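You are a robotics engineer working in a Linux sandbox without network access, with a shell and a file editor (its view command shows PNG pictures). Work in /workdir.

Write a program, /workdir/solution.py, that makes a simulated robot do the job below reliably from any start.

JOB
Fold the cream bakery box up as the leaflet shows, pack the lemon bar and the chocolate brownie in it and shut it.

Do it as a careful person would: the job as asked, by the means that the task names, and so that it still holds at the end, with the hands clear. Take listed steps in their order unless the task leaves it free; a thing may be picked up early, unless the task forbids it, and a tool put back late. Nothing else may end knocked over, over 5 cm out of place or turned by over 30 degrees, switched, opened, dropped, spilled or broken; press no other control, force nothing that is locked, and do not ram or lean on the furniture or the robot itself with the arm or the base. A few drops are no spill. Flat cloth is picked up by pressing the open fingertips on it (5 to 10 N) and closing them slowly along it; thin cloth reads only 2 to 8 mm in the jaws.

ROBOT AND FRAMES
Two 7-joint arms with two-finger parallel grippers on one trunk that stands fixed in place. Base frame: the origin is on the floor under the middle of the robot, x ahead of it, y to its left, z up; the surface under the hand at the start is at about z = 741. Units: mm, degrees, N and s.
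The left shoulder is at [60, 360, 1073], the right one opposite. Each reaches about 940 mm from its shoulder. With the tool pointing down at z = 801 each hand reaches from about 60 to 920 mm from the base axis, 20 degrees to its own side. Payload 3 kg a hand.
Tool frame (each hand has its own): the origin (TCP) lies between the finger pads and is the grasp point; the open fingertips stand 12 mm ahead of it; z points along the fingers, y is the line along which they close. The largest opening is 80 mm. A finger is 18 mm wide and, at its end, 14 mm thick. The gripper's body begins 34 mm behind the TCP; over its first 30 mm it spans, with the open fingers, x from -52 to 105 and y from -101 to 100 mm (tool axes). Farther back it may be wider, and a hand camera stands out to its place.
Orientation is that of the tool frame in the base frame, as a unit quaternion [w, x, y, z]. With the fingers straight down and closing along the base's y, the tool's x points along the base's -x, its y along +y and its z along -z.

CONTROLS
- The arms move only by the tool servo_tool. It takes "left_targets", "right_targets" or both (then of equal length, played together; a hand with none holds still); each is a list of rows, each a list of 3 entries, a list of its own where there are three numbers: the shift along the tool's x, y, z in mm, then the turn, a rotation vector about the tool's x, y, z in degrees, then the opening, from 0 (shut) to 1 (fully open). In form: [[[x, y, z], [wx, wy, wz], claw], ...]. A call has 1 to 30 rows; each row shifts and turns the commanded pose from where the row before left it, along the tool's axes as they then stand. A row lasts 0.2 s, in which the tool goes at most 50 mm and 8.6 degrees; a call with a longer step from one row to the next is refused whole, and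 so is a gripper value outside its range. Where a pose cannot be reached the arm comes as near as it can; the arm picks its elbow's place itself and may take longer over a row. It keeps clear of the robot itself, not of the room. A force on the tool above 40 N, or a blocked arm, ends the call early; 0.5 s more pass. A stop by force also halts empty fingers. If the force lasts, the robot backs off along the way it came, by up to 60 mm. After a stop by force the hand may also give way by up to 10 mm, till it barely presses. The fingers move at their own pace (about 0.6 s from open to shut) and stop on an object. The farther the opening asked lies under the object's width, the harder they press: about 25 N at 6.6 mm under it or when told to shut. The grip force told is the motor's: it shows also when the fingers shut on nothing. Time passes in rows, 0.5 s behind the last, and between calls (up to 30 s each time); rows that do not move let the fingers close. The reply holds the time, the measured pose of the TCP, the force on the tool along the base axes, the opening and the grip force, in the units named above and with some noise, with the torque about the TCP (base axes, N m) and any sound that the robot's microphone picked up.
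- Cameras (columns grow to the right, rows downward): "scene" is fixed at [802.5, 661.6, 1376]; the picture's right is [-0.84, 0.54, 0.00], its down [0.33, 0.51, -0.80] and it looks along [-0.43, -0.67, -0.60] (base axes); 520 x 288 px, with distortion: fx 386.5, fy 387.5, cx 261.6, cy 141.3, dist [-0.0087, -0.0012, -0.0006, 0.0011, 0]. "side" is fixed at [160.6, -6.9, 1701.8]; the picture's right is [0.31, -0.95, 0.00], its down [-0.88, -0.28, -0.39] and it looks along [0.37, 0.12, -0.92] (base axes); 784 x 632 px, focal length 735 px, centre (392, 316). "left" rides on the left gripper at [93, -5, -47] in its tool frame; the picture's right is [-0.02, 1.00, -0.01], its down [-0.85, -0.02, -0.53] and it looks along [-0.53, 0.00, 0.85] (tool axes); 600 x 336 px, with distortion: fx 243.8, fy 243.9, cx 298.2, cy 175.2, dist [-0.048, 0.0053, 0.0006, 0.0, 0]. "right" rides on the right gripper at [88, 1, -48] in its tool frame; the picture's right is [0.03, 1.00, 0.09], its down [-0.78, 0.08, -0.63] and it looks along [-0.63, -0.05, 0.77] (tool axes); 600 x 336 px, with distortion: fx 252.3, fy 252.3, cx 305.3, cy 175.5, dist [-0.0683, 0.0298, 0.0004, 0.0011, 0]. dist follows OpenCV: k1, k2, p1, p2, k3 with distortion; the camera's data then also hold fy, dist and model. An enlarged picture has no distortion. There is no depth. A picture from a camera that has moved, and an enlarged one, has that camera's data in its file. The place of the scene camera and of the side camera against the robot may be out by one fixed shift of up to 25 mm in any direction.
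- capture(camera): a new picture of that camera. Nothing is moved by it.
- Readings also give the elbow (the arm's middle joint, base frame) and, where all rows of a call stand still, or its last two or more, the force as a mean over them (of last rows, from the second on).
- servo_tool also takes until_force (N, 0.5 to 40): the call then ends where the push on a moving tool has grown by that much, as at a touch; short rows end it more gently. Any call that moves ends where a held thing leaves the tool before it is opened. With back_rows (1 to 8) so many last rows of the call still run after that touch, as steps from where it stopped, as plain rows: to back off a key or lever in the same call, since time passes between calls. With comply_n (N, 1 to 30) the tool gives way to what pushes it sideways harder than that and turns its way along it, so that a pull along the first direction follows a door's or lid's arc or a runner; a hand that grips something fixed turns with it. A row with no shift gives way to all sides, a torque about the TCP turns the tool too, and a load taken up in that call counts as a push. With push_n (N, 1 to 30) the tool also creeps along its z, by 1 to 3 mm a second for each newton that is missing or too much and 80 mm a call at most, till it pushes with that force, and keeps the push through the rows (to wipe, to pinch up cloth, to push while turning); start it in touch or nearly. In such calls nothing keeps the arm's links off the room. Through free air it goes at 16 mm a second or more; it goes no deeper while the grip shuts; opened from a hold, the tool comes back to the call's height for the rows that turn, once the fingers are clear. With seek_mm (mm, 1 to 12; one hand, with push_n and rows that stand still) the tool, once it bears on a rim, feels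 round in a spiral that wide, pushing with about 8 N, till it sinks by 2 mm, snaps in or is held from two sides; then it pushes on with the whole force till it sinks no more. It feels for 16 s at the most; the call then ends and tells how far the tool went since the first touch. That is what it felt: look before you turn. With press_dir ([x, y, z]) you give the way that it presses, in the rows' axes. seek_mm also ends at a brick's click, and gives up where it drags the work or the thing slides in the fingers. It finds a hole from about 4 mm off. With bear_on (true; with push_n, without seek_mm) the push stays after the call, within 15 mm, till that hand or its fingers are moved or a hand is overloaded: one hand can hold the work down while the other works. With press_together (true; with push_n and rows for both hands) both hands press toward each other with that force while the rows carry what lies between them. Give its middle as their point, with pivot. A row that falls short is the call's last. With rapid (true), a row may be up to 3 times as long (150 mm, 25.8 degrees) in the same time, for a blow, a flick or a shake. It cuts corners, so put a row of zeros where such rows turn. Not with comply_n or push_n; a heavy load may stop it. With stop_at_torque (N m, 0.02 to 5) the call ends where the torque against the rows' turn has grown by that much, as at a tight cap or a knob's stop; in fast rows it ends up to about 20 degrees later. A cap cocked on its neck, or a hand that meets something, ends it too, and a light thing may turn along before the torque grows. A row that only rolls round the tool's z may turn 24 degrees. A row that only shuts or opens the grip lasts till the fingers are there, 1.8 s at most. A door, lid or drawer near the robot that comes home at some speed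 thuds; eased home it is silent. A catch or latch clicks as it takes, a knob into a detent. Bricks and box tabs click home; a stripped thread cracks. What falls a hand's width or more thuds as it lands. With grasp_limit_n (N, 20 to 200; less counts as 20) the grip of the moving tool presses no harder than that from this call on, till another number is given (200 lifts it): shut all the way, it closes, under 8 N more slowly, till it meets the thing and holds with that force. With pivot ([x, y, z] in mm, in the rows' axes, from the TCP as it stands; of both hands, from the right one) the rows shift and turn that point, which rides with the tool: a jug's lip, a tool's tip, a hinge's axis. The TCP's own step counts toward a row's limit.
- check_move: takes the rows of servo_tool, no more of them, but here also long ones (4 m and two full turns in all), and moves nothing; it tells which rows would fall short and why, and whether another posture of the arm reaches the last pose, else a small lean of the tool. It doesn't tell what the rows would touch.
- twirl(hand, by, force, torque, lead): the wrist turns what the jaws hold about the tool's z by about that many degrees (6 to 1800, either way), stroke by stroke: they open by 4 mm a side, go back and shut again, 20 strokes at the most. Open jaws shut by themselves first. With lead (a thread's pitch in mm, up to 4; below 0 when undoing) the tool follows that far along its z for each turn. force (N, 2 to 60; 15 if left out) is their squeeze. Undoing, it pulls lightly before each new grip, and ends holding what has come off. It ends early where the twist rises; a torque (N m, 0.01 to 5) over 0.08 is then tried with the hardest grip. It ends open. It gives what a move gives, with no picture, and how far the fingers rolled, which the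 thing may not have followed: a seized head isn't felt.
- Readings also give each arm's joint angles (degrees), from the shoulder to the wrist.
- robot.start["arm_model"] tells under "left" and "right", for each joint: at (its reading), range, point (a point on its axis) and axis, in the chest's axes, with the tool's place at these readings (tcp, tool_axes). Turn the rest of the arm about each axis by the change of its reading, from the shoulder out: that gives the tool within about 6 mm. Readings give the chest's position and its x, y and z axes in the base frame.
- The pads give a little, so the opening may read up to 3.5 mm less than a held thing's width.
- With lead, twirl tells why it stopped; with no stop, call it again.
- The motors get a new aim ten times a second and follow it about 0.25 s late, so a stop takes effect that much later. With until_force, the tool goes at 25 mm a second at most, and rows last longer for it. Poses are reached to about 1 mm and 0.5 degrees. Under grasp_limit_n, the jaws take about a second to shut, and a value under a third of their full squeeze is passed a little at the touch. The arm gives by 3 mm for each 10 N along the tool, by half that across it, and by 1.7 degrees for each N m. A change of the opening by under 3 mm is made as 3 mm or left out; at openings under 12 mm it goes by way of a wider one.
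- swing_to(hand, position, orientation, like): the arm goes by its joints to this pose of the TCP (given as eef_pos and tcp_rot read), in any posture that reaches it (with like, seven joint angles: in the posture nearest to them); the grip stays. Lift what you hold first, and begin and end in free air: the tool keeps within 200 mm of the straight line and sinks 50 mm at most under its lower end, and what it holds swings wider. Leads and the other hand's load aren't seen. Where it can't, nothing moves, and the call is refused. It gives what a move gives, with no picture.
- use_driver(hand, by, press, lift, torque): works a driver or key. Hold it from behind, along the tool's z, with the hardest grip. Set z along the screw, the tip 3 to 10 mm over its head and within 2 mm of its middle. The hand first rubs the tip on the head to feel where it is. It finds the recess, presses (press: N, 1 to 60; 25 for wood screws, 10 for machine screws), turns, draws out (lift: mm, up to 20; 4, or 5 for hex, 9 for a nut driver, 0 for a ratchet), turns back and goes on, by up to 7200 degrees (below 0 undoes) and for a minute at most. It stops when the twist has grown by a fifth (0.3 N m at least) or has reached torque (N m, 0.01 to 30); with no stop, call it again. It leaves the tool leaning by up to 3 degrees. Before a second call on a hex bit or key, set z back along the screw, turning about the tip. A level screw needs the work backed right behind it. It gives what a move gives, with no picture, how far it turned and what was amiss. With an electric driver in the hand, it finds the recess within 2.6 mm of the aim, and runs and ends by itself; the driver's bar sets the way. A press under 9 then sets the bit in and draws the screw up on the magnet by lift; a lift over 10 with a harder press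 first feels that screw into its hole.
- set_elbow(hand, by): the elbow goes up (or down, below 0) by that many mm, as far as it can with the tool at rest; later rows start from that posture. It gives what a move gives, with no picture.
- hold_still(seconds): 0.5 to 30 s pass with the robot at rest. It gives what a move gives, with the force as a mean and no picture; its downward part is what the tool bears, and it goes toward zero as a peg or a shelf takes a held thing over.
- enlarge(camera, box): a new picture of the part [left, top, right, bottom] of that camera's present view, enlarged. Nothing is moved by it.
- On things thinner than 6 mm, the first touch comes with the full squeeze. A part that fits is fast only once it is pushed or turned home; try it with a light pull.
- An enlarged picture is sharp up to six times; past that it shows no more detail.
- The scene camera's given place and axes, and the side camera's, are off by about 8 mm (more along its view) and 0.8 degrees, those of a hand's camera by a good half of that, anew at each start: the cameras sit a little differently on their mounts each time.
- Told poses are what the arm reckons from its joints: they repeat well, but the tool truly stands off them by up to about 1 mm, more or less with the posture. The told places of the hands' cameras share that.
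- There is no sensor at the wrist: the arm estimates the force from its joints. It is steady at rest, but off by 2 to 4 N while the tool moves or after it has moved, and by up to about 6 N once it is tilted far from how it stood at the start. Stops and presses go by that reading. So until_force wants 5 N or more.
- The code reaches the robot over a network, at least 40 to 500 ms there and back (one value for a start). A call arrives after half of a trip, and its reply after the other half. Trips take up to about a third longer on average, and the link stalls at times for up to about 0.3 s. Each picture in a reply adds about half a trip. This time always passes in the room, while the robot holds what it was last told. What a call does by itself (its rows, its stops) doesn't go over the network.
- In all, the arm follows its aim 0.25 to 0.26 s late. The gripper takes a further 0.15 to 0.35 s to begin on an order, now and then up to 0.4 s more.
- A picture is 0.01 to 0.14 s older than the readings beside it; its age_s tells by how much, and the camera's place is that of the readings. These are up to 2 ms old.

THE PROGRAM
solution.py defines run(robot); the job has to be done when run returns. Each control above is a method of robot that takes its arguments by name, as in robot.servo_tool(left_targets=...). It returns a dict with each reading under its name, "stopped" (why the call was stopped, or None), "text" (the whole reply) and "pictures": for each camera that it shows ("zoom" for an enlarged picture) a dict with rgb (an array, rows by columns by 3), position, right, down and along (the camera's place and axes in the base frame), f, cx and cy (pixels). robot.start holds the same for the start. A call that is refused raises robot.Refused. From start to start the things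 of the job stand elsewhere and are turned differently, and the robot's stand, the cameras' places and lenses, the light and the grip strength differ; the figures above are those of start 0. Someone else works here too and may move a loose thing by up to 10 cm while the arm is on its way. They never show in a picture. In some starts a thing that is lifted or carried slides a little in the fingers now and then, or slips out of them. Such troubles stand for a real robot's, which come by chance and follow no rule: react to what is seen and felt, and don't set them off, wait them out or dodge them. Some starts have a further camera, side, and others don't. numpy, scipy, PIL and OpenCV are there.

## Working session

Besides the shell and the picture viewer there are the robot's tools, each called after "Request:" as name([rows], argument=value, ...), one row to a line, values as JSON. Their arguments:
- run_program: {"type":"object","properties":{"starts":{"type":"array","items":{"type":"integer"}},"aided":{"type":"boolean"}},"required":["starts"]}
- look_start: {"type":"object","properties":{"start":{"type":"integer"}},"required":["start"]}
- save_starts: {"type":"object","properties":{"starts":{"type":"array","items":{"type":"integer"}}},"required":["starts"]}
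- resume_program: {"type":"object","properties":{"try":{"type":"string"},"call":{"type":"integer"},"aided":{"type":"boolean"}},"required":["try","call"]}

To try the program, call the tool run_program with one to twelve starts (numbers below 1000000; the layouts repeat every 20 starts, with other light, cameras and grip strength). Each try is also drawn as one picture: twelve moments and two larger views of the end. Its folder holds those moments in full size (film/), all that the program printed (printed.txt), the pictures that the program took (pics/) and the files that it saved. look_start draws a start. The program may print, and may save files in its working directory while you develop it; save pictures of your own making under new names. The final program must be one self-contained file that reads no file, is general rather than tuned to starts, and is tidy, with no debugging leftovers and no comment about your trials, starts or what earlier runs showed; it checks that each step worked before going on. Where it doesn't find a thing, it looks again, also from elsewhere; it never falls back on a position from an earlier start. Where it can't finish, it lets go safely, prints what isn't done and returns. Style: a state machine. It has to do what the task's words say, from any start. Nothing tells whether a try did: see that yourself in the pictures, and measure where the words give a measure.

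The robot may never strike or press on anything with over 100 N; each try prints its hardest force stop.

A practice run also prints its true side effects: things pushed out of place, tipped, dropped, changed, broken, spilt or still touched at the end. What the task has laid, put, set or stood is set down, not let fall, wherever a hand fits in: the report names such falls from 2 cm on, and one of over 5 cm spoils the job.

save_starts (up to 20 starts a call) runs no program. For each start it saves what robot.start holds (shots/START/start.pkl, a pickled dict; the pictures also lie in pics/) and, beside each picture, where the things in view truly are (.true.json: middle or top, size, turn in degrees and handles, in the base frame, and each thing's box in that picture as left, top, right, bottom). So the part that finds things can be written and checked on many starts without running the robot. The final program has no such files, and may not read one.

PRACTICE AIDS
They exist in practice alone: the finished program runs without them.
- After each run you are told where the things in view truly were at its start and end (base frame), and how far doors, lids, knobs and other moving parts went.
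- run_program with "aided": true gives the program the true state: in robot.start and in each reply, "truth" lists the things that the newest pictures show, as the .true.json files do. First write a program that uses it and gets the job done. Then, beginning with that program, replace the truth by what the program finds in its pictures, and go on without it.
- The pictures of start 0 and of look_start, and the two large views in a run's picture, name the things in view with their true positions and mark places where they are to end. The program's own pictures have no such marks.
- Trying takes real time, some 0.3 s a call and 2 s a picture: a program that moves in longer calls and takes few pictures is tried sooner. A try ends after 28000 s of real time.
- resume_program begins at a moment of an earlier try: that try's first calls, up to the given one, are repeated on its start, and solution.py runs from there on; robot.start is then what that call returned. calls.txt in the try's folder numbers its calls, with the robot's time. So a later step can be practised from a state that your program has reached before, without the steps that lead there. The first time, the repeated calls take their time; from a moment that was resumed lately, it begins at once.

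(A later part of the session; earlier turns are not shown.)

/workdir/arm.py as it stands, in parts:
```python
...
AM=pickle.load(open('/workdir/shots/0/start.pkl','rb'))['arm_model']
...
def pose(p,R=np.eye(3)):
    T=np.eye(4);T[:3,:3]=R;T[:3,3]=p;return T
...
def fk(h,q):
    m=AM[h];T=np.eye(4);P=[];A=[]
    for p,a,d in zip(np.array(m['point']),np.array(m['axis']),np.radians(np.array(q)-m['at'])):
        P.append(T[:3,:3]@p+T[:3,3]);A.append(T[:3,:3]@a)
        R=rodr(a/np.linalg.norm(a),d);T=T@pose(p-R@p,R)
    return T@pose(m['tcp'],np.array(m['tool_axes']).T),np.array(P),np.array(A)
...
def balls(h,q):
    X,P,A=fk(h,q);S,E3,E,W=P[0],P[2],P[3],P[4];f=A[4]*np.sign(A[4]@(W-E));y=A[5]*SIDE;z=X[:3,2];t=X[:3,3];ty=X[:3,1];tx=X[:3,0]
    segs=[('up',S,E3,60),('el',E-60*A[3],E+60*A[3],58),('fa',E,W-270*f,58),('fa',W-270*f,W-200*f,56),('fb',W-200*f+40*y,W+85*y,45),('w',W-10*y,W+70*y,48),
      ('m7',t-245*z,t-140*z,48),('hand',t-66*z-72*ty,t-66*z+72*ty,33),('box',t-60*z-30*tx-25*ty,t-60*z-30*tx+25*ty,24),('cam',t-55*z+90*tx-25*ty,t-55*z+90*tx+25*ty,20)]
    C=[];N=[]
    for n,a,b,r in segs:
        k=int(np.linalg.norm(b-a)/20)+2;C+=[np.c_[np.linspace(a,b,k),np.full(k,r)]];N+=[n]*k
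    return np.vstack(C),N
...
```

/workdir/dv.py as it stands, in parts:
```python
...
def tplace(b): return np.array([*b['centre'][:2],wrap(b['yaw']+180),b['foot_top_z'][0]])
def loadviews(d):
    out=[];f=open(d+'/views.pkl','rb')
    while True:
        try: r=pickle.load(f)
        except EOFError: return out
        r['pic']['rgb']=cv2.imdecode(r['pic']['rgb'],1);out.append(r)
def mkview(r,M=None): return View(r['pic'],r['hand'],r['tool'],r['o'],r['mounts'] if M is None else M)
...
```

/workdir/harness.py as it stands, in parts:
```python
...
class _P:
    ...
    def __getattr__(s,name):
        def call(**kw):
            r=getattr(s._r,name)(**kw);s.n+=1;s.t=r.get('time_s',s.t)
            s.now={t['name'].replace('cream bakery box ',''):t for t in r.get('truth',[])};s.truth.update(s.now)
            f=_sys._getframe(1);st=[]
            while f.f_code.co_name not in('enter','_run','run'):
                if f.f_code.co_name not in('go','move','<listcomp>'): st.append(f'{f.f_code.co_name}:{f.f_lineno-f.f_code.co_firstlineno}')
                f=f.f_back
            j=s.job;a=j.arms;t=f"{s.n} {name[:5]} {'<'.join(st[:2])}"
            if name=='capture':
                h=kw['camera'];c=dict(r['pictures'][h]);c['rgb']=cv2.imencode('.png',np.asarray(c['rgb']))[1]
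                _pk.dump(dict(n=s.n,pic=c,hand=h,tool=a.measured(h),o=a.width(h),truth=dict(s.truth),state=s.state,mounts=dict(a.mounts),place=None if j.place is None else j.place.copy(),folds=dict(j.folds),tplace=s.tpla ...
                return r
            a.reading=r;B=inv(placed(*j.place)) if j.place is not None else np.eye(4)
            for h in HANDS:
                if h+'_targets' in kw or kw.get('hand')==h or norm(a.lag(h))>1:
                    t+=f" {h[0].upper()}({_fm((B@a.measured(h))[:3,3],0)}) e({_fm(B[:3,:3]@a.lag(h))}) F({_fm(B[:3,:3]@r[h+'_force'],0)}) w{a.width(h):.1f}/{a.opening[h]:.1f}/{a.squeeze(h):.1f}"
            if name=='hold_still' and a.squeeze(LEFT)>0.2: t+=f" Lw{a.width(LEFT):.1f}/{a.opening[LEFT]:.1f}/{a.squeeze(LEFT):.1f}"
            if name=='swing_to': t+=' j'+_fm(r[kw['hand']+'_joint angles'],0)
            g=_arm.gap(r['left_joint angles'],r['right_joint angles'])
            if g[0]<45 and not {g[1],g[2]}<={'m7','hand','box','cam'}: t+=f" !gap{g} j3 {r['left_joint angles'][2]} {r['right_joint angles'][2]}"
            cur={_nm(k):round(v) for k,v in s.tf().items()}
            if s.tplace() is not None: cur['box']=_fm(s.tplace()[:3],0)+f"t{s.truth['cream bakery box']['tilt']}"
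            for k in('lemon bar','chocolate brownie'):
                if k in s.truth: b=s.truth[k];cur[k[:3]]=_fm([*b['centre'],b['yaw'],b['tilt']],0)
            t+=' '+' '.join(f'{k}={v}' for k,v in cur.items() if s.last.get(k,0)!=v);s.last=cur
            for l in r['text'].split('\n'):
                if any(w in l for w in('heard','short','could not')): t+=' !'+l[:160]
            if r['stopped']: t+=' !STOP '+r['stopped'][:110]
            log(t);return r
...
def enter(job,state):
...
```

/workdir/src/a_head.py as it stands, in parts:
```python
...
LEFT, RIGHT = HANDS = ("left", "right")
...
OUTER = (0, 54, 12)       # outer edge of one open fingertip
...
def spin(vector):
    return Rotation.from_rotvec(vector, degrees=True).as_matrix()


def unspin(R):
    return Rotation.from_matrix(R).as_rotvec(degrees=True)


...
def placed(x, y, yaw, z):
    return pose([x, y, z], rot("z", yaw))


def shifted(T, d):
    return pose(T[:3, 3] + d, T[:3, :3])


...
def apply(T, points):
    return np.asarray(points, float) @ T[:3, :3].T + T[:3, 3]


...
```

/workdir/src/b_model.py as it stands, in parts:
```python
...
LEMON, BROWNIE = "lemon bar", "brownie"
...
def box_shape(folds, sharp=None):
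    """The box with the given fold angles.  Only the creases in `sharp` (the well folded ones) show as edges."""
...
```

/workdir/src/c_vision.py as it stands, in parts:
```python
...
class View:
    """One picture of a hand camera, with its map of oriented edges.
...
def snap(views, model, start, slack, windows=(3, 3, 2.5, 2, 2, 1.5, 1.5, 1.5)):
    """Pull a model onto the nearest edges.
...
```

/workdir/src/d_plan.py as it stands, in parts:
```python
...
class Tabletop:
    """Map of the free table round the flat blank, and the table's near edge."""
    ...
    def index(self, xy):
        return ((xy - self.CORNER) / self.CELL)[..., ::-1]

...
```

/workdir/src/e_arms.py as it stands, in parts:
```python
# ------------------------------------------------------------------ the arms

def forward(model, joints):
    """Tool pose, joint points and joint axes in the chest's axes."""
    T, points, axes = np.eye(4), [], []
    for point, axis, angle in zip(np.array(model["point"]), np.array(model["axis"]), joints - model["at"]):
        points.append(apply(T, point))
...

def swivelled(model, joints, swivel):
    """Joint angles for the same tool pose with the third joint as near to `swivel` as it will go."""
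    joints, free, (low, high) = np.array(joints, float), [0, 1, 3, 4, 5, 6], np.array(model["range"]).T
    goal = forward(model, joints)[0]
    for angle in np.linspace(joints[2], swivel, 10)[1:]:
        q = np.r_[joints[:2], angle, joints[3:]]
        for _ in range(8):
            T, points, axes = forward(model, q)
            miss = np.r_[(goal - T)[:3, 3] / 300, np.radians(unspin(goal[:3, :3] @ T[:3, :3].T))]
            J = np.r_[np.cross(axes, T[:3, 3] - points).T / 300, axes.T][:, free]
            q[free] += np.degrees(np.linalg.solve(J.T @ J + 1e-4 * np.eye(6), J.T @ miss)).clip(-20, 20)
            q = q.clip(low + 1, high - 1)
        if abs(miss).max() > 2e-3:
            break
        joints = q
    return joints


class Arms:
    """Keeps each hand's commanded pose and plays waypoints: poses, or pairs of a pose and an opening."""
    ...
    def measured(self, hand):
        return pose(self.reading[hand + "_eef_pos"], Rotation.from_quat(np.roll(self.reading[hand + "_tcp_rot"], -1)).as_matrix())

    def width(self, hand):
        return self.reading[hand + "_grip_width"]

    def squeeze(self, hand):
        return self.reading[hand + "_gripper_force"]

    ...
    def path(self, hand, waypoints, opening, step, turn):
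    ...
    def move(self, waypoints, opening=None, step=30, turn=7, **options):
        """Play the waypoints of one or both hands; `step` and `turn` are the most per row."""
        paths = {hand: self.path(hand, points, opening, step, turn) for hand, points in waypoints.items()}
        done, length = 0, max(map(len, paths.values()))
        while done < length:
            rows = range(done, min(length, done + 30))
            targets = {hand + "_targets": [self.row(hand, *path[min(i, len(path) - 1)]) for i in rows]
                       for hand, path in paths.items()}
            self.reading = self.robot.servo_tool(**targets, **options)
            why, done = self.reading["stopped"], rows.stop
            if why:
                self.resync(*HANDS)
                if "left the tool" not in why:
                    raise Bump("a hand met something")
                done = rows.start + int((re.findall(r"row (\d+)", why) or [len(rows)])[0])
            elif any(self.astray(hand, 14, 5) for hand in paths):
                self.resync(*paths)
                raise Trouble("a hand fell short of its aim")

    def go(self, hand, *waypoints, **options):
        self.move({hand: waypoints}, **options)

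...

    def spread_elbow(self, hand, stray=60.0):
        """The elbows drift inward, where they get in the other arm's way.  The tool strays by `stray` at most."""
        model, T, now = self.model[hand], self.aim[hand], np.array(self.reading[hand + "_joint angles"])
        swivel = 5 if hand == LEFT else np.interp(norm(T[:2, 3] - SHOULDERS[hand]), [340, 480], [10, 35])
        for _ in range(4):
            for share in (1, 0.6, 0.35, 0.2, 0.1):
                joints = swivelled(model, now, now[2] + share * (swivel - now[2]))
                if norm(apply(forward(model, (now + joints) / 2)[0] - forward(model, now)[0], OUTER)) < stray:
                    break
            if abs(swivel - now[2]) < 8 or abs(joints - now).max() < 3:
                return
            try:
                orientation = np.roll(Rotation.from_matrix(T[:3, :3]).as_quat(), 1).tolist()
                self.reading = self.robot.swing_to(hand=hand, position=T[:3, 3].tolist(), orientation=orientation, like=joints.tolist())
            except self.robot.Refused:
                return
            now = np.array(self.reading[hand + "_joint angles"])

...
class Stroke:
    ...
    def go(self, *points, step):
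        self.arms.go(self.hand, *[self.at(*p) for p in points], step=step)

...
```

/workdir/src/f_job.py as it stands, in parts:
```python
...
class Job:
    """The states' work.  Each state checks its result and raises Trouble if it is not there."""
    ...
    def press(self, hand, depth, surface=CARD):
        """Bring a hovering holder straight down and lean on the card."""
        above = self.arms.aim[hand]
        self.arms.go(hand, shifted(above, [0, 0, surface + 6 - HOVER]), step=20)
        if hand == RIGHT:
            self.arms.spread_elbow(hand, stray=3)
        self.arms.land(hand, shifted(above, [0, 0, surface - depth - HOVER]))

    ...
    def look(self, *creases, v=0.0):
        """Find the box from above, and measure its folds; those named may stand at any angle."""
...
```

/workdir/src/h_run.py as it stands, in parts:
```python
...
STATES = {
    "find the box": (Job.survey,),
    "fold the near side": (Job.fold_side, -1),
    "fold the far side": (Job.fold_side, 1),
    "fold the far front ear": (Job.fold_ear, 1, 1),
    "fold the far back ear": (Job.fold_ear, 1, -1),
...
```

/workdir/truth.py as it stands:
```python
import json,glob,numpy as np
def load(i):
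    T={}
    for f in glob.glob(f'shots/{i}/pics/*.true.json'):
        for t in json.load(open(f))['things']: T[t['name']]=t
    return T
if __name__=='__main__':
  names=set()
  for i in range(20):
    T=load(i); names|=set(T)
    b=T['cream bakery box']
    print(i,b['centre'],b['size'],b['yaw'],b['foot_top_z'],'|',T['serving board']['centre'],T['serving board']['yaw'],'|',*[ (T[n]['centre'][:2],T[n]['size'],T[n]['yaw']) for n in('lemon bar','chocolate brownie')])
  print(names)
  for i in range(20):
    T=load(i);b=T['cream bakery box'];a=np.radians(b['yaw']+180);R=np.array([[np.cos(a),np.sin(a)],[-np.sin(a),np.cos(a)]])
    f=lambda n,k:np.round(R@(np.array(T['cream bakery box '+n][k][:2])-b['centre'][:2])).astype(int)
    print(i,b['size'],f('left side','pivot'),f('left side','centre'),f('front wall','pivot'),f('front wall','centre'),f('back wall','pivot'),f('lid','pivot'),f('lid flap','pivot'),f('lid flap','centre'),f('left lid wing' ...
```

```bash
cd /workdir && cat t4.py | head -40; head -c 600 runs/058*/calls.txt; python3 -c "
import arm,numpy as np
print(arm.AM['right']['range'],arm.AM['right']['at'])"; grep -h "swing" runs/057*/log.txt | cut -c1-150 | head -40
```

```text
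from t3 import *
ims=[]
for d in sorted(glob.glob('runs/05[56]_start*')):
    R=loadviews(d);M=R[-1]['mounts']
    vs=[mkview(r,M) for r in R];T=R[-1]['truth']
    p=R[8]['place'];tb=Tabletop(vs[:8],p)
    t=time.time();bars=find_bars(vs[-3:],tb.bars_at,130,[p[3]+11],BAR)
    o=[]
    for k,n in((LEMON,'lemon bar'),(BROWNIE,'chocolate brownie')):
        b=T[n];tr=np.r_[b['centre'][:2],b['yaw'],b['foot_top_z'][0],b['size']]
        if k in bars: e=bars[k]-tr;e[2]=wrap(e[2],180);o+=[e,'s%.2f p%.2f'%(scores(vs[-3:],block_shape(bars[k][4:]),bars[k][:4]).item(),paleness(vs[-3:],bars[k]))]
    print(d[-2:],tb.bars_at-T['serving board']['centre'][:2],*o,round(time.time()-t,1))
    ims+=[plot(tb,[R[-1]['place']],vs[:8],p[3])]
cv2.imwrite('v/b.png',grid(ims,4))
from truth import load
o=[]
for i in range(20):
    T=load(i);b=[np.r_[T[n]['centre'][:2],T[n]['yaw'],0,T[n]['size']] for n in('lemon bar','chocolate brownie')];o.append((i,round(gap(*b)),int(b[0][5])))
print(o)
1 2.0 s servo_tool
2 3.4 s swing_to
3 4.6 s hold_still
4 4.8 s capture
5 5.0 s capture
6 6.6 s servo_tool
7 7.7 s swing_to
8 8.8 s hold_still
9 9.0 s capture
10 9.2 s capture
11 15.6 s servo_tool
12 16.8 s swing_to
13 17.9 s hold_still
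14 18.1 s capture
15 18.4 s capture
16 21.7 s servo_tool
17 23.0 s swing_to
18 24.2 s hold_still
19 24.3 s capture
20 24.6 s capture
21 29.0 s servo_tool
22 30.2 s hold_still
23 32.1 s servo_tool
24 33.7 s servo_tool
25 35.4 s servo_tool
26 37.0 s servo_tool
27 38.7 s servo_tool
28 40.3 s servo_tool
29 42.0 s servo_tool
30 43.7 s servo_tool
31 45.3 s servo_tool
[[-164.0, 164.0], [-99.0, 99.0], [-164.0, 164.0], [6.0, 174.0], [-164.0, 164.0], [-33.0, 179.0], [-209.0, 119.0]] [16.03, 6.51, 4.91, 122.32, -0.69, 51.22, 21.3]
2 swing spread_elbow:8<hover:4 R(450,-250,1130) e(0.0,0.2,0.3) F(0,-1,1) w80.0/80.0/0.1 j-9,-14,20,122,8,93,9 
7 swing spread_elbow:8<hover:4 L(450,170,1130) e(-0.4,0.4,0.0) F(5,0,-1) w80.0/80.0/0.0 j18,-22,7,133,3,69,24 
12 swing spread_elbow:8<hover:4 R(-0,-200,271) e(-0.1,0.1,0.6) F(1,-2,1) w80.0/80.0/0.1 j-6,-24,18,151,9,52,-75 
17 swing spread_elbow:8<hover:4 R(-0,-200,271) e(-0.1,-0.2,0.6) F(-0,-1,0) w80.0/80.0/0.1 j-8,-24,20,151,10,52,-166 
37 swing spread_elbow:8<hover:4 L(-40,90,191) e(-0.2,-0.2,0.5) F(3,0,-0) w80.0/80.0/0.0 j31,5,14,138,-2,38,-88 
38 swing spread_elbow:8<hover:4 R(40,-170,190) e(-0.0,-0.3,-0.2) F(1,0,-1) w80.0/80.0/0.1 j-13,-3,28,148,3,35,-33 
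52 swing spread_elbow:8<hover:4 L(-95,58,190) e(-0.2,0.2,0.0) F(1,0,-1) w80.0/80.0/0.1 j42,6,8,136,-2,38,-84 
73 swing spread_elbow:8<hover:4 R(89,-103,190) e(-0.0,-0.3,-0.2) F(-1,-0,-1) w80.0/80.0/0.1 j-13,-5,28,149,4,36,-33 
78 swing spread_elbow:8<hover:4 R(184,-35,124) e(0.3,0.4,0.5) F(0,-0,0) w80.0/80.0/0.1 j-22,24,34,128,-26,32,-33 
95 swing spread_elbow:8<hover:4 R(91,-100,190) e(-0.1,0.1,0.1) F(-1,-3,-0) w80.0/80.0/0.0 j-20,-5,35,149,5,35,-34 
100 swing spread_elbow:8<hover:4 R(145,103,117) e(0.2,-0.3,-0.6) F(-2,-5,1) w29.8/30.0/0.0 j-9,36,35,112,-17,39,10 
111 swing spread_elbow:8<hover:4 R(94,-98,190) e(-0.3,-0.1,-0.1) F(-0,-3,-1) w79.6/80.0/0.2 j-14,-5,29,149,4,36,-34 
116 swing spread_elbow:8<hover:4 R(146,-118,117) e(-0.1,-0.0,-0.0) F(-1,-2,0) w30.0/30.0/0.1 j-24,14,30,140,-4,35,-53 
141 swing spread_elbow:8<hover:4 L(-96,97,190) e(-0.2,-0.2,-0.1) F(2,0,-0) w80.0/80.0/0.0 j36,4,10,139,-1,37,-88 
```

```bash
cd /workdir && cat >> arm.py <<'E'
def follow(h,q,T,n=12):
    "min-norm tracking to T (chest frame)"
    q=np.array(q,float);A0=fk(h,q)[0];rv=Rot.from_matrix(A0[:3,:3].T@T[:3,:3]).as_rotvec()
    for s in np.linspace(0,1,n+1)[1:]:
        G=pose(A0[:3,3]+s*(T-A0)[:3,3],A0[:3,:3]@Rot.from_rotvec(s*rv).as_matrix())
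        for i in range(3):
            X,P,A=fk(h,q);e=np.r_[(G-X)[:3,3]/300,Rot.from_matrix(G[:3,:3]@X[:3,:3].T).as_rotvec()]
            J=np.r_[np.cross(A,X[:3,3]-P).T/300,A.T];q+=np.degrees(J.T@np.linalg.solve(J@J.T+1e-5*np.eye(6),e))
    return q
E
cat > t6.py <<'E'
from arm import *
np.set_printoptions(precision=0,suppress=True)
q=np.array([-20,26,17,147,-61,6,-7.]);T=fk('right',q)[0];U=T.copy();U[2,3]+=97
print('rise',follow('right',q,U))
q0=np.array([-14,-5,29,149,4,36,-34.]);a=follow('right',q0,U);print('hover',a,'down',follow('right',a,T))
E
python3 t6.py
```

```text
rise [-54.   7.  59. 156. -17.  16. -42.]
hover [-17.   4.  25. 157.  -2.  15. -52.] down [ -0.  23.   3. 152. -25.  -0. -35.]
```

```bash
cd /workdir && cat truth.py dv.py t3.py && cat m3.py | head -40; python3 -c "
from truth import load
T=load(15)
for k,v in T.items():
    if 'bakery box ' not in k: print(k,{a:b for a,b in v.items() if a in('centre','size','yaw','foot_top_z','top')})
"
```

```text
import json,glob,numpy as np
def load(i):
    T={}
    for f in glob.glob(f'shots/{i}/pics/*.true.json'):
        for t in json.load(open(f))['things']: T[t['name']]=t
    return T
if __name__=='__main__':
  names=set()
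  for i in range(20):
    T=load(i); names|=set(T)
    b=T['cream bakery box']
    print(i,b['centre'],b['size'],b['yaw'],b['foot_top_z'],'|',T['serving board']['centre'],T['serving board']['yaw'],'|',*[ (T[n]['centre'][:2],T[n]['size'],T[n]['yaw']) for n in('lemon bar','chocolate brownie')])
  print(names)
  for i in range(20):
    T=load(i);b=T['cream bakery box'];a=np.radians(b['yaw']+180);R=np.array([[np.cos(a),np.sin(a)],[-np.sin(a),np.cos(a)]])
    f=lambda n,k:np.round(R@(np.array(T['cream bakery box '+n][k][:2])-b['centre'][:2])).astype(int)
    print(i,b['size'],f('left side','pivot'),f('left side','centre'),f('front wall','pivot'),f('front wall','centre'),f('back wall','pivot'),f('lid','pivot'),f('lid flap','pivot'),f('lid flap','centre'),f('left lid wing','pivot'),f('left lid wing','centre'),f('left front ear','pivot'),f('left front ear','centre'),f('left back ear','pivot'),f('left back ear','centre'))
import glob,pickle,time
exec(''.join(open(f).read() for f in sorted(glob.glob('/workdir/src/*.py'))))
np.set_printoptions(precision=1,suppress=True,linewidth=200)
def draw(v,items,s=2,crop=None):
    im=cv2.resize(np.clip(v.rgb*(0.6+0.4*v.clear[...,None]),0,255).astype(np.uint8)[:,:,::-1],None,fx=s,fy=s,interpolation=cv2.INTER_CUBIC)
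    for shape,T in items:
        C=inv(v.camera())@T
        for p in v.pixels(apply(C,shape.points[shape.visible(inv(C)[:3,3])])):
            x,y=np.round((p+.5)*s-.5).astype(int)
            if 0<=x<im.shape[1] and 0<=y<im.shape[0]: im[y,x]=(0,0,255)
    return im
def tplace(b): return np.array([*b['centre'][:2],wrap(b['yaw']+180),b['foot_top_z'][0]])
def loadviews(d):
    out=[];f=open(d+'/views.pkl','rb')
    while True:
        try: r=pickle.load(f)
        except EOFError: return out
        r['pic']['rgb']=cv2.imdecode(r['pic']['rgb'],1);out.append(r)
def mkview(r,M=None): return View(r['pic'],r['hand'],r['tool'],r['o'],r['mounts'] if M is None else M)
def grid(ims,n):
    ims=ims+[ims[0]*0]*(-len(ims)%n)
    return np.vstack([np.hstack(ims[i:i+n]) for i in range(0,len(ims),n)])
from dv import *
import sys
flat=box_shape({})
def plot(tb,pl,vs,z):
    C=np.dstack([tb.blend(vs,z,lambda s,c:s[...,k]) for k in (2,1,0)])
    im=np.nan_to_num(np.exp(C)-20);im[tb.clearance<0,0]+=90;im[abs(tb.support(tb.cells))<2]=(0,255,0)
    im=np.clip(im,0,255).astype(np.uint8).copy()
    for p,col in zip(pl,[(0,0,255),(0,255,255),(255,255,255)]):
        for f in flat.faces[::2]: cv2.polylines(im,[tb.index(apply(placed(*p[:3],0),f)[:,:2]).round().astype(np.int32)],True,col)
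    return im[::-1,::-1]
if __name__=='__main__':
  ims=[]
  for s in (1,2,4,5,7,8,12,13,14,19):
    V,T=pickle.load(open(f'runs/054_start{s}/views.pkl','rb'))
    M={h:np.zeros(6) for h in HANDS}
    vs=[View(c,c['hand'],c['tool'],80,M) for c in V]
    p=tplace(T['cream bakery box'])
    def model(q):
        M[LEFT],M[RIGHT]=q[:6],q[6:];return flat,placed(*p)
    snap(vs,model,np.zeros(12),[5,5,5,.6,.6,.6]*2)
    t=time.time();tb=Tabletop(vs,p);o=[];pl=[]
    for n in (FOR_SIDES+FOR_EARS+FOR_FRONT,FOR_WINGS+FOR_FLAP+FOR_LID,FOR_WINGS,FOR_FLAP+FOR_LID):
        q=tb.best_place(n,pl[-1] if pl else p,240,np.arange(-66,-9,3),35);pl.append(q);o+=[q.round(),round(tb.margin(n,q))]
    print(s,round(tb.edge_x),round(tb.edge_slope,2),*o,round(time.time()-t,1))
    ims.append(plot(tb,pl[:2],vs,p[3]))
  cv2.imwrite('v/b.png',np.vstack([np.hstack(ims[:5]),np.hstack(ims[5:])]))
import arm
from dv import *
ql=[61.6, 37.8, 3.3, 119.0, -25.1, 17.4, -30.0];qr=[-1.0, 25.0, 4.0, 150.6, -22.0, 0.0, -38.0]
print(arm.gap(ql,qr))
for j in (-10,10,15,24,35):
    q=swivelled(arm.AM['right'],qr,j);print('R',q,arm.gap(ql,q))
for j in (-20,-10,10,20):
    q=swivelled(arm.AM['left'],ql,j);print('L',q,arm.gap(q,qr))
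T=arm.fk('right',qr)[0];T[2,3]+=108
for j in(4,10,16,24,30): print(arm.ik('right',T,j))
cream bakery box {'centre': [450.0, -79.0, 733.0], 'size': [163.0, 153.0, 3.0], 'yaw': 180.0, 'foot_top_z': [731.0, 734.0]}
lemon bar {'centre': [476.0, 185.0, 755.0], 'size': [97.0, 47.0, 28.0], 'yaw': -126.0, 'foot_top_z': [741.0, 769.0]}
chocolate brownie {'centre': [375.0, 212.0, 755.0], 'size': [97.0, 47.0, 28.0], 'yaw': -85.0, 'foot_top_z': [741.0, 769.0]}
serving board {'centre': [424.0, 183.0, 736.0], 'size': [132.0, 185.0, 9.0], 'yaw': -105.0, 'foot_top_z': [731.0, 741.0]}
```

```bash
cd /workdir
cat > mkmaps.py <<'E'
from dv import *
import os
from truth import load
flat=box_shape({});out=pickle.load(open('maps.pkl','rb')) if os.path.exists('maps.pkl') else {}
for d in sorted(glob.glob('runs/0[5-9]*_start*')+glob.glob('runs/1*_start*'))[::-1]:
    n=int(d[5:8]);s=int(d.split('start')[1])%20
    if s in out or n<54: continue
    if n==54:
        V,T=pickle.load(open(d+'/views.pkl','rb'));M={h:np.zeros(6) for h in HANDS}
        vs=[View(c,c['hand'],c['tool'],80,M) for c in V];p=tplace(T['cream bakery box'])
        def model(q):
            M[LEFT],M[RIGHT]=q[:6],q[6:];return flat,placed(*p)
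        snap(vs,model,np.zeros(12),[5,5,5,.6,.6,.6]*2)
    else:
        R=loadviews(d)
        if len(R)<9 or R[0]['n']>8: continue
        vs=[mkview(r,R[-1]['mounts']) for r in R[:8]];p=R[8]['place']
    out[s]=(vars(Tabletop(vs,p)),p,load(s))
pickle.dump(out,open('maps.pkl','wb'));print(sorted(out))
E
python3 mkmaps.py
cat > mock.py <<'E'
from dv import *
import arm,sys
CH=np.array([0,0,1073.])
MAPS=pickle.load(open('maps.pkl','rb'))
class Mock:
    class Refused(Exception): pass
    def __init__(s):
        s.q={h:np.array(arm.AM[h]['at'],float) for h in HANDS};s.T={h:shifted(arm.fk(h,s.q[h])[0],CH) for h in HANDS}
        for h in HANDS: s.T[h][:3,:3]=spin(unspin(s.T[h][:3,:3]))
        s.o={h:80 for h in HANDS};s.rec={};s.t=0;s.state='';s.start=dict(s.read(),arm_model=arm.AM);s.verbose=False
    def read(s):
        r=dict(stopped=None,text='',time_s=s.t)
        for h in HANDS:
            r.update({h+'_eef_pos':s.T[h][:3,3].copy(),h+'_tcp_rot':np.roll(Rotation.from_matrix(s.T[h][:3,:3]).as_quat(),1),h+'_grip_width':max(9,s.o[h]),h+'_gripper_force':4*('pack' in s.state),h+'_joint angles':s.q[h].copy(),h+'_force':np.zeros(3)})
        return r
    def note(s,miss=0):
        f=sys._getframe(2);st=[]
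        while f.f_code.co_name not in('enter','dry'):
            if f.f_code.co_name not in('go','move','<listcomp>'): st.append(f'{f.f_code.co_name}:{f.f_lineno-f.f_code.co_firstlineno}')
            f=f.f_back
        a,na=arm.balls(LEFT,s.q[LEFT]);b,nb=arm.balls(RIGHT,s.q[RIGHT]);D=norm(a[:,None,:3]-b[None,:,:3],axis=2)-a[:,None,3]-b[None,:,3]
        H=np.outer(np.isin(na,('hand','box','cam')),np.isin(nb,('hand','box','cam')))
        lim=min(np.min(np.r_[s.q[h]-np.array(arm.AM[h]['range'])[:,0],np.array(arm.AM[h]['range'])[:,1]-s.q[h]]) for h in HANDS)
        for k,M in(('arm',np.where(H,999,D)),('hand',np.where(H,D,999)),('lim',np.array([[lim]]))):
            i,j=np.unravel_index(M.argmin(),M.shape);v=(round(M[i,j]),na[i],nb[j],'<'.join(st[-2:]),s.q[LEFT].round(),s.q[RIGHT].round())
            if v[0]<s.rec.get((s.state,k),(999,))[0]: s.rec[s.state,k]=v
            if s.verbose and k=='arm': print(s.state,*v)
    def servo_tool(s,**kw):
        rows={h:kw[h+'_targets'] for h in HANDS if h+'_targets' in kw};n=len(next(iter(rows.values())));acc=0
        for i in range(n):
            for h in rows:
                d,w,o=rows[h][i];s.T[h]=s.T[h]@pose(d,spin(w));s.o[h]=o*80;acc+=norm(d)+3*norm(w)
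            if acc>25 or i==n-1:
                acc=0
                for h in rows: s.q[h]=arm.follow(h,s.q[h],shifted(s.T[h],-CH),1)
                s.note()
        s.t+=0.2*n+0.8;return s.read()
    def swing_to(s,hand,position,orientation,like):
        s.q[hand]=arm.follow(hand,like,shifted(s.T[hand],-CH),1);s.note();s.t+=1.2;return s.read()
    def hold_still(s,seconds): s.t+=seconds+.3;return s.read()
Arms.view=lambda s,h:None
Job.fit_box=lambda s,v,c:True
scores=lambda *a,**k:np.array(1.0)
def dry(n,verbose=None):
    global find_bars
    tb,p,T=MAPS[n];r=Mock();j=Job(r);j.table=Tabletop.__new__(Tabletop);vars(j.table).update(tb);j.place=p.copy()
    B={k:np.r_[T[m]['centre'][:2],T[m]['yaw'],p[3]+11,T[m]['size']] for k,m in((LEMON,'lemon bar'),(BROWNIE,'chocolate brownie'))}
    def find_bars(views,c,reach,levels,size):
        if reach>100: return {k:v for k,v in B.items() if k not in j.packed}
        return {k:np.r_[apply(placed(*j.place),[-35 if k in j.packed or not j.packed else 35,-3,0])[:2],j.place[2]+90,p[3]+4,B[k][4:]] for k in B}
    r.state='start';j.look();pl={}
    for st in list(STATES)[1:]:
        r.state=st;r.verbose=verbose and verbose in st
        try: enter(j,st)
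        except Trouble as e: print('  trouble',st,e)
        if 'first' in st: j.bars={k:v if k in j.packed else B[k] for k,v in j.bars.items()}
        pl.setdefault(tuple(j.place[:3].round().astype(int).tolist()),st.replace('fold the ','')[:9])
    print(n,'t',round(r.t),pl)
    for (st,k),v in r.rec.items():
        if v[0]<dict(arm=LIM,hand=8,lim=4)[k]: print('   ',st[-14:],k,*v[:4],*(v[4:] if k=='lim' else (v[4][4:6],v[5][4:6])))
    sys.stdout.flush()
LIM=35
if __name__=='__main__':
    from multiprocessing import Pool
    Pool(2).map(dry,[int(a) for a in sys.argv[1:]] or sorted(MAPS),1)
E
python3 - <<'E'
import re
p='/workdir/src/e_arms.py';s=open(p).read()
a=s.index('def swivelled');b=s.index('        for _ in range(8):')
s=s[:a]+'''def swivelled(model, joints, roll):
    """Joint angles for the same tool pose with the forearm's roll as near to `roll` as it will go."""
    joints, free, (low, high) = np.array(joints, float), [0, 1, 2, 3, 5, 6], np.array(model["range"]).T
    goal = forward(model, joints)[0]
    for angle in np.linspace(joints[4], roll, 10)[1:]:
        q = np.r_[joints[:4], angle, joints[5:]]
'''+s[b:]
a=s.index('    def spread_elbow');b=s.index('            try:\n                orientation')
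s=s[:a]+'''    def spread_elbow(self, hand):
        """The elbows drift inward, where they get in the other arm's way.  Swing back in steps that keep the tool near."""
        model, T, now = self.model[hand], self.aim[hand], np.array(self.reading[hand + "_joint angles"])
        for _ in range(4):
            if abs(FOREARM_ROLL[hand] - now[4]) < 6:
                return
            for share in (1, 0.6, 0.35, 0.2, 0.1):
                joints = swivelled(model, now, now[4] + share * (FOREARM_ROLL[hand] - now[4]))
                if norm(apply(forward(model, (now + joints) / 2)[0] - forward(model, now)[0], OUTER)) < 35:
                    break
            if abs(joints - now).max() < 3:
                return
'''+s[b:]
s=s.replace('''the arms

def forward''','''the arms

FOREARM_ROLL = {LEFT: -10.0, RIGHT: -27.0}


def forward''')
open(p,'w').write(s)
p='/workdir/src/f_job.py';s=open(p).read()
s=s.replace('''        if hand == RIGHT:
            self.arms.spread_elbow(hand, stray=3)
''','')
open(p,'w').write(s)
E
export OMP_NUM_THREADS=1 OPENBLAS_NUM_THREADS=1; time python3 mock.py 15 4
```

```text
[1, 2, 3, 4, 5, 7, 8, 11, 12, 13, 14, 15, 18, 19]multiprocessing.pool.RemoteTraceback: 
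"""
Traceback (most recent call last):
  File "/workdir/mock.py", line 54, in dry
    try: enter(j,st)
         ~~~~~^^^^^^
  File "<string>", line 1207, in enter
  File "<string>", line 1056, in pack_bar
  File "<string>", line 1036, in look_for_bars
  File "<string>", line 351, in find_bars
  File "<string>", line 293, in scores
AttributeError: 'NoneType' object has no attribute 'camera'
"""

The above exception was the direct cause of the following exception:

Traceback (most recent call last):
  File "/workdir/mock.py", line 65, in <module>
    Pool(2).map(dry,[int(a) for a in sys.argv[1:]] or sorted(MAPS),1)
    ~~~~~~~~~~~^^^^^^^^^^^^^^^^^^^^^^^^^^^^^^^^^^^^^^^^^^^^^^^^^^^^^^
AttributeError: 'NoneType' object has no attribute 'camera'

real	0m7.306s
user	0m11.490s
sys	0m2.191s
```

```bash
cd /workdir && sed -i '1s/.*/exec(open("\/workdir\/dv.py").read())/' mock.py && export OMP_NUM_THREADS=1 OPENBLAS_NUM_THREADS=1; time python3 mock.py 15 4
```

```text
15 t 759 {(444, -116, -27): 'near side', (540, -104, -27): 'near wing'}
     the near side lim -22 up up fold:7<fold_side:3 [ 24.  30.  24. 143. -43.  14. -30.] [ 186.  -31. -171.  140.  -46.    6.   -4.]
    d the far side lim -8 up up fold:11<fold_side:3 [ 26.  38.  21. 125. -20.  23. -55.] [ 172.  -29. -158.  138.  -43.   16.   -9.]
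     far front ear hand 1 hand hand fold_ear:19 [-32.  18.] [-39.  36.]
     far front ear lim -12 up up fold_ear:19 [  7.  33.  26. 138. -32.  18. -56.] [ 176.  -43. -148.  117.  -43.   33.   -4.]
    near front ear lim -9 up up press:4<fold_ear:16 [ 51.   6.  -8. 156. -10.  10. -64.] [ 173.  -33. -162.  137.  -57.   10.    0.]
     near back ear arm -15 m7 fb look:5<fold_ear:23 [-3. 35.] [16. 30.]
     near back ear hand 3 hand hand look:5<fold_ear:23 [-3. 35.] [-8. 22.]
     near back ear lim 2 up up press:4<fold_ear:16 [ 76.  20.  -7. 131. -10.  22. -38.] [ 158.  -30. -162.  143.  -68.    7.   -2.]
    the front wall arm -14 hand m7 fold_front:20 [ 3. 22.] [-64.  10.]
    the front wall hand -28 hand box rise:2<fold_front:21 [ 1. 23.] [-55.  13.]
    the front wall lim -11 up up press:4<fold_front:16 [ 27.  37.   5. 122. -14.  20.  17.] [ 175.  -32. -162.  140.  -64.   10.   10.]
     the near wing arm 14 m7 fb look:5<fold_wing:5 [-11.  41.] [-15.  23.]
     the near wing lim -16 up up make_room:11<fold_wing:2 [ 26.  38.  21. 122. -19.  25. -57.] [ 180.  -27. -174.  147.  -66.    2.    8.]
    d the far wing arm 16 m7 fb fold:12<fold_wing:4 [-8. 47.] [-26.  27.]
    fold the flap arm -27 m7 fb fold:12<fold_flap:3 [-7. 43.] [-4. 24.]
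    fold the flap hand -22 box box fold:11<fold_flap:3 [-7. 38.] [-59.  21.]
    raise the lid arm 13 m7 fb raise_lid:13 [-12.  29.] [-41.  93.]
    raise the lid lim -16 up up raise_lid:13 [ 18.  32.  20. 125. -12.  29. -71.] [ 180.  -37. -153.  103.  -41.   93.  -16.]
    lower the lid lim -7 up up palms:1<lower_lid:26 [ 33.  27.   6. 131. -35.  10. -45.] [ 171.  -48. -145.   97.  -19.   53.  -32.]
    shut the lid lim 0 up up shut_lid:17 [ 17.   8.  19. 148.  -6.  24. -76.] [ 164.  -48. -138.  108.  -52.   44.   -6.]
4 t 775 {(591, -198, -39): 'near side', (741, -174, -60): 'near wing', (651, -54, -30): 'flap'}
     far front ear hand 1 hand hand fold_ear:19 [-15.  41.] [-40.  50.]
     near back ear arm 14 m7 fb look:2<fold_ear:23 [-7. 49.] [-29.  25.]
     near back ear hand 4 hand hand look:2<fold_ear:23 [-7. 49.] [-29.  25.]
    the front wall arm -14 hand m7 fold_front:20 [-1. 54.] [-41.  17.]
    the front wall hand -28 hand box rise:2<fold_front:21 [-3. 53.] [-38.  20.]
     the near wing arm 26 fb fb fold:5<fold_wing:4 [311. 257.] [-25.  42.]
     the near wing lim -3875 up up make_room:11<fold_wing:2 [-4039.    96.   524.  1762.   310.    79.  1095.] [-26.  38.  35.  98. -27.  52. -24.]
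    d the far wing lim -2210 up up fold:5<fold_wing:4 [ -501. -2257. -2374.  2143.  1476.  2261.  1343.] [-41.  27.  35. 120. -26.  38. -22.]
    fold the flap arm -3 box fb make_room:11<fold_flap:1 [1424. 3933.] [-36.  24.]
    fold the flap hand -22 box box fold:11<fold_flap:3 [3211. 1843.] [-47.  30.]
    fold the flap lim -7479 up up make_room:11<fold_flap:1 [ 3313.  4128.  -189.  6399.  3219.  1758. -7688.] [-16.  28.  32. 112. -22.  44. -17.]
     the first bar lim -7483 up up look_for_bars:7<pack_bar:5 [ 3568.  3989.  -305.  6233.  3210.  1853. -7692.] [-44.  27.  52. 111. -26.  55. -25.]
    the second bar lim -7478 up up look_for_bars:7<pack_bar:5 [ 3564.  3989.  -299.  6238.  3208.  1852. -7687.] [-44.  27.  52. 110. -26.  55. -24.]
    raise the lid arm 0 m7 fb raise_lid:13 [3200. 1846.] [-40. 107.]
    raise the lid lim -7430 up up hover:2<raise_lid:8 [ 3581.  3998.  -308.  6229.  3204.  1853. -7639.] [-33.  35.  49. 111. -33.  47. -14.]
    lower the lid lim -7436 up up look:5<lower_lid:30 [ 3579.  3996.  -306.  6229.  3204.  1854. -7645.] [  199.   651.  1071. -1832.  -888.    83. -1477.]
    shut the lid lim -7443 up up shut_lid:10 [ 3572.  4021.  -306.  6220.  3218.  1851. -7652.] [  201.   662.  1069. -1849.  -890.    74. -1473.]
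real	0m8.342s
user	0m13.490s
sys	0m2.259s
```

```bash
cd /workdir && sed -n '/^def front/,$p' prim.py | cut -c1-260
```

```text
def front(g):
    h='left';L=91.5
    hover(g,h,g.at([0,200,110],YAW(0)),o=14);hover(g,'right',g.at([54,-40,110],YAW(90)))
    hold=lambda:press(g,'right',[0,-50],YAW(90),80,depth=9)
    P,F=edge_lift(g,h,hold,g.B@pose([0,76.5,0],rot('z',90)),g.B[:3,:3]@YAW(0),np.array([0,-21,12.]),L,14,top=None,creep=2)
    def Q(x,z,o,t,back=0):
        "x,z: pad edge of the inner finger"
        R=F[:3,:3]@rot('y',t)@rot('z',-90)@DOWN
        return pose((F@[x,0,z,1])[:3]-R@[0,-o/2-back,12],R),o
    def E(f,k): return Q(43.5*cos(f)+48*cos(f+k)+1.5*sin(f+k)-1,1.5+43.5*sin(f)+48*sin(f+k)-8,14,0,14)
    def C(f,k,o,t,r=39): return Q(43.5*cos(f)+r*cos(f+k)+1.5*sin(f+k)-1,1.5+43.5*sin(f)+r*sin(f+k)-1.5*cos(f+k),o,t,14)
    g.go(h,*[E(10+8*s,5+65*s) for s in np.linspace(0,1,12)],step=4);g.show('knee',h)
    for a,b in [(0,.5),(.5,1)]:
        g.go(h,*[C(20+68*s,70,14+30*s,18*s) for s in np.linspace(a,b,8)],step=3,turn=3);g.show('arc',h)
    for q in [(-30,49,40,18),(-32,44,37,15),(-31,36,35,12),(-28,26,31,6),(-26,17,28,0),(-25,10,26,0)]:
        g.go(h,Q(*q),step=2,turn=3);g.show(str(q),h)
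        if q[1]==36: rise(g,'right');g.go('right',g.at([130,-130,110],YAW(90)))
    g.go(h,Q(-21,12,22,0),Q(-10.5,12.5,12,0),step=2);g.grip(h,0);g.show('shut',h)
    for t in (-6,6,-10,10,0):
        if g.r[h+'_grip_width']<11: break
        g.go(h,Q(-10.5,12.5,12,t)[0],turn=2);g.show(f'rock {t} {g.r[h+"_gripper_force"]}',h)
    if g.r[h+'_grip_width']>11: g.grip(h,0,grasp_limit_n=60);g.hold(1);g.show(f'hard {g.r[h+"_gripper_force"]}',h)
    g.grip(h,20);g.show('open',h);rise(g,h);rise(g,'right')
def flap(g,ang=176):
    h='right';R=YAW(180);tip=np.array([0,-21,12.])
    hover(g,h,g.at([35,-303,110],R,tip),o=14);hover(g,'left',g.at([-35,-170,110],YAW(0)),o=60)
    P,F=edge_lift(g,h,lambda:press(g,'left',[-44,-210],YAW(0),60,depth=9,f=-1),g.B@pose([35,-262.5,0],rot('z',-90)),g.B[:3,:3]@R,tip,33.8,14)
    overfold(g,h,P,33.8,ang);rise(g,h);rise(g,'left');relocate(g)
def lidpt(B,L,s,n=0):
    return np.array([-76.5-42.8*cos(B)-s*cos(B+L)+n*sin(B+L),1.5+42.8*sin(B)+s*sin(B+L)+n*cos(B+L)])
def lidup(g):
    h='right'
    P=lambda B,n=22.5,u=77:g.at([u,*lidpt(B,0,96,n)],rot('x',15-B)@YAW(90),(0,0,0))
    hover(g,h,P(0,110,84),o=56);hover(g,'left',g.at([-60,72,110],YAW(-90),MID),o=80)
    press(g,'left',[-55,81],YAW(-90),80,depth=9,surf=46.5,zt=100)
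    g.go(h,P(0,u=84),step=10);g.go(h,(P(0),24),step=1.5);g.grip(h,0);g.show('pinched',*HANDS)
    for a,b in[(0,30),(30,65)]:
        g.go(h,*[P(B) for B in np.linspace(a,b,12)],step=12);g.show(f'lift{b}',h)
    g.hold(3);g.go(h,*[P(B) for B in np.linspace(65,28,8)],step=20);g.grip(h,60);g.go(h,P(28,80));g.show('rest',h)
def lidshut(g):
    h='right';o=26
    def P(B,L,d=18):
        p=lidpt(B,L,143.2-d,-1.5) if B+L>=90 else lidpt(B,L,143.2,-1.5)-[0,d]
        return g.at([108,*p],YAW(90),(-24,o/2+14,-34))
    def palm(sg,L,u,t=14,dz=0): return g.at([sg*78,*(lidpt(90,L,144.7,-1.5)+[-4,dz])],rot('y',sg*t)@YAW(90*sg),(0,o/2+14+(u-78+49*sin(t))/cos(t),-37))
    pair=lambda L,u:{'left':palm(-1,L,u),h:palm(1,L,u)}
    T=P(22,0);back=-g.B[:3,1]*20
    g.go(h,shifted(T,[0,0,120]),shifted(T,back+[0,0,80]),o=o,step=20);elbow(g,h,35);g.go(h,shifted(T,back),T,step=20)
    for q in[(30,2),(40,8),(50,10),(62,12),(75,14),(87,20),(90,34)]:
        g.go(h,P(*q),step=6,turn=3);g.show(str(q),h)
    g.go(h,P(90,36,0),palm(1,36,108,0),step=4);g.show('palm',h);g.go(h,palm(1,36,106),step=4,turn=3);g.show('tilt',h)
    rise(g,'left',70);g.go('left',(g.at([-160,72,90],YAW(-90)),o),palm(-1,36,160,dz=6),palm(-1,36,106,dz=4),step=15,turn=3);g.show('beside',*HANDS);log(g.r['left_joint angles'])
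    for u in (92,80,75,71): both(g,pair(36,u),step=2);g.show('squeeze',*HANDS)
    g.cap('right');g.cap('left')
    for L in(44,52,60): both(g,pair(L,71),step=3);g.show(f'down{L}',*HANDS)
    both(g,pair(60,100),step=4);g.show('caught',*HANDS)
def tuck(g):
    h='right'
    both(g,{k:[shifted(g.cmd[k],g.B[:3,0]*sg*8+[0,0,15]),shifted(g.cmd[k],g.B[:3,0]*sg*40+[0,0,70])] for k,sg in zip(HANDS,(-1,1))},step=8);g.show('free');g.hold(20);g.show('20 s');relocate(g)
    S=lambda v,z:g.at([-45,v,z],rot('x',-30)@YAW(-90)@rot('x',3),(-9,47,12))
    Q=lambda L,dz=0:g.at([30,*(lidpt(90,L,115,-1.5)+[0,dz])],YAW(90)@rot('x',4)@rot('y',2),(-9,54,12))
    g.go('left',g.at([-110,110,90],YAW(-90),OUT),S(100,66),S(78,58),step=15,o=80);g.go('left',S(64,56),step=2);land(g,'left',S(64,49));g.show('horn',*HANDS)
    g.go(h,Q(60,25),o=80,step=15);g.go(h,Q(68),step=4)
    for L in(74,81): g.go(h,Q(L),step=2);g.show(f'down{L}',*HANDS)
    g.go('left',S(66,58),S(110,80),g.at([-200,120,100],YAW(-90)),step=15)
    for L,z in((88,0),(90,0),(92,0),(92,-6),(90,0),(90,10),(90,80)): g.go(h,Q(L,z),step=2 if z<50 else 8);g.show(f'L{L} z{z}',h)
    for i in range(2): g.hold(30);g.show('later')
def rewing(g,sg,ang):
    h,R=SIDE[sg];k,Rk=SIDE[-sg];v=-203+sg*10
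    hover(g,h,g.at([sg*100,v-sg*35,110],R,OUT),o=80);hover(g,k,g.at([-sg*15,v+sg*35,110],Rk,OUT),o=80)
    press(g,k,[-sg*15,v+sg*44],Rk,80,depth=7)
    P=lambda x,z:g.at([sg*(77+x),v-sg*35,z+.7],R@rot('x',2)@rot('y',-1.5),OUT)
    g.go(h,P(25,30));overfold(g,h,P,34.4,ang);rise(g,h);rise(g,k);relocate(g)
def lidflaps(g):
    for sg in (-1,1): side(g,sg,108,v=-203+sg*10,hinge=77,L=34.4,dwell=.5);relocate(g)
    g.go('right',g.at([100,-300,130],YAW(180)));flap(g,162)
def pack(g,name,u):
    h='left';b=g.truth[name];w=b['size'][1];by=np.degrees(np.arctan2(g.B[1,0],g.B[0,0]))-90
    yaw=(b['yaw']+150)%180-150;z0=b['foot_top_z'][0]
    A=lambda z:pose([*b['centre'][:2],z0+z+12],YAW(yaw))
    g.go(h,A(130),o=w+14);g.hold(1);f0=g.r[h+'_force'][2];g.go(h,A(8),step=12)
    g.grip(h,w+6)
    for d in np.arange(-1,-4,-.5):
        g.grip(h,w+d);g.hold(.6);log(name,w,d,g.r[h+'_grip_width'],g.r[h+'_gripper_force'],g.r[h+'_force'])
        if g.r[h+'_gripper_force']>2.5: break
        g.grip(h,w+d+3.5)
    g.go(h,A(130),step=10);g.hold(1);log('weight',g.r[h+'_force'][2]-f0,g.r[h+'_gripper_force'],g.truth[name])
    g.go(h,g.at([u,-2,120],YAW(-90)),step=15,turn=5);g.go(h,g.at([u,-2,12.5],YAW(-90)),step=6);g.show('placed',h)
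    g.grip(h,w+4);rise(g,h);g.cap('left');log(g.truth[name])
```

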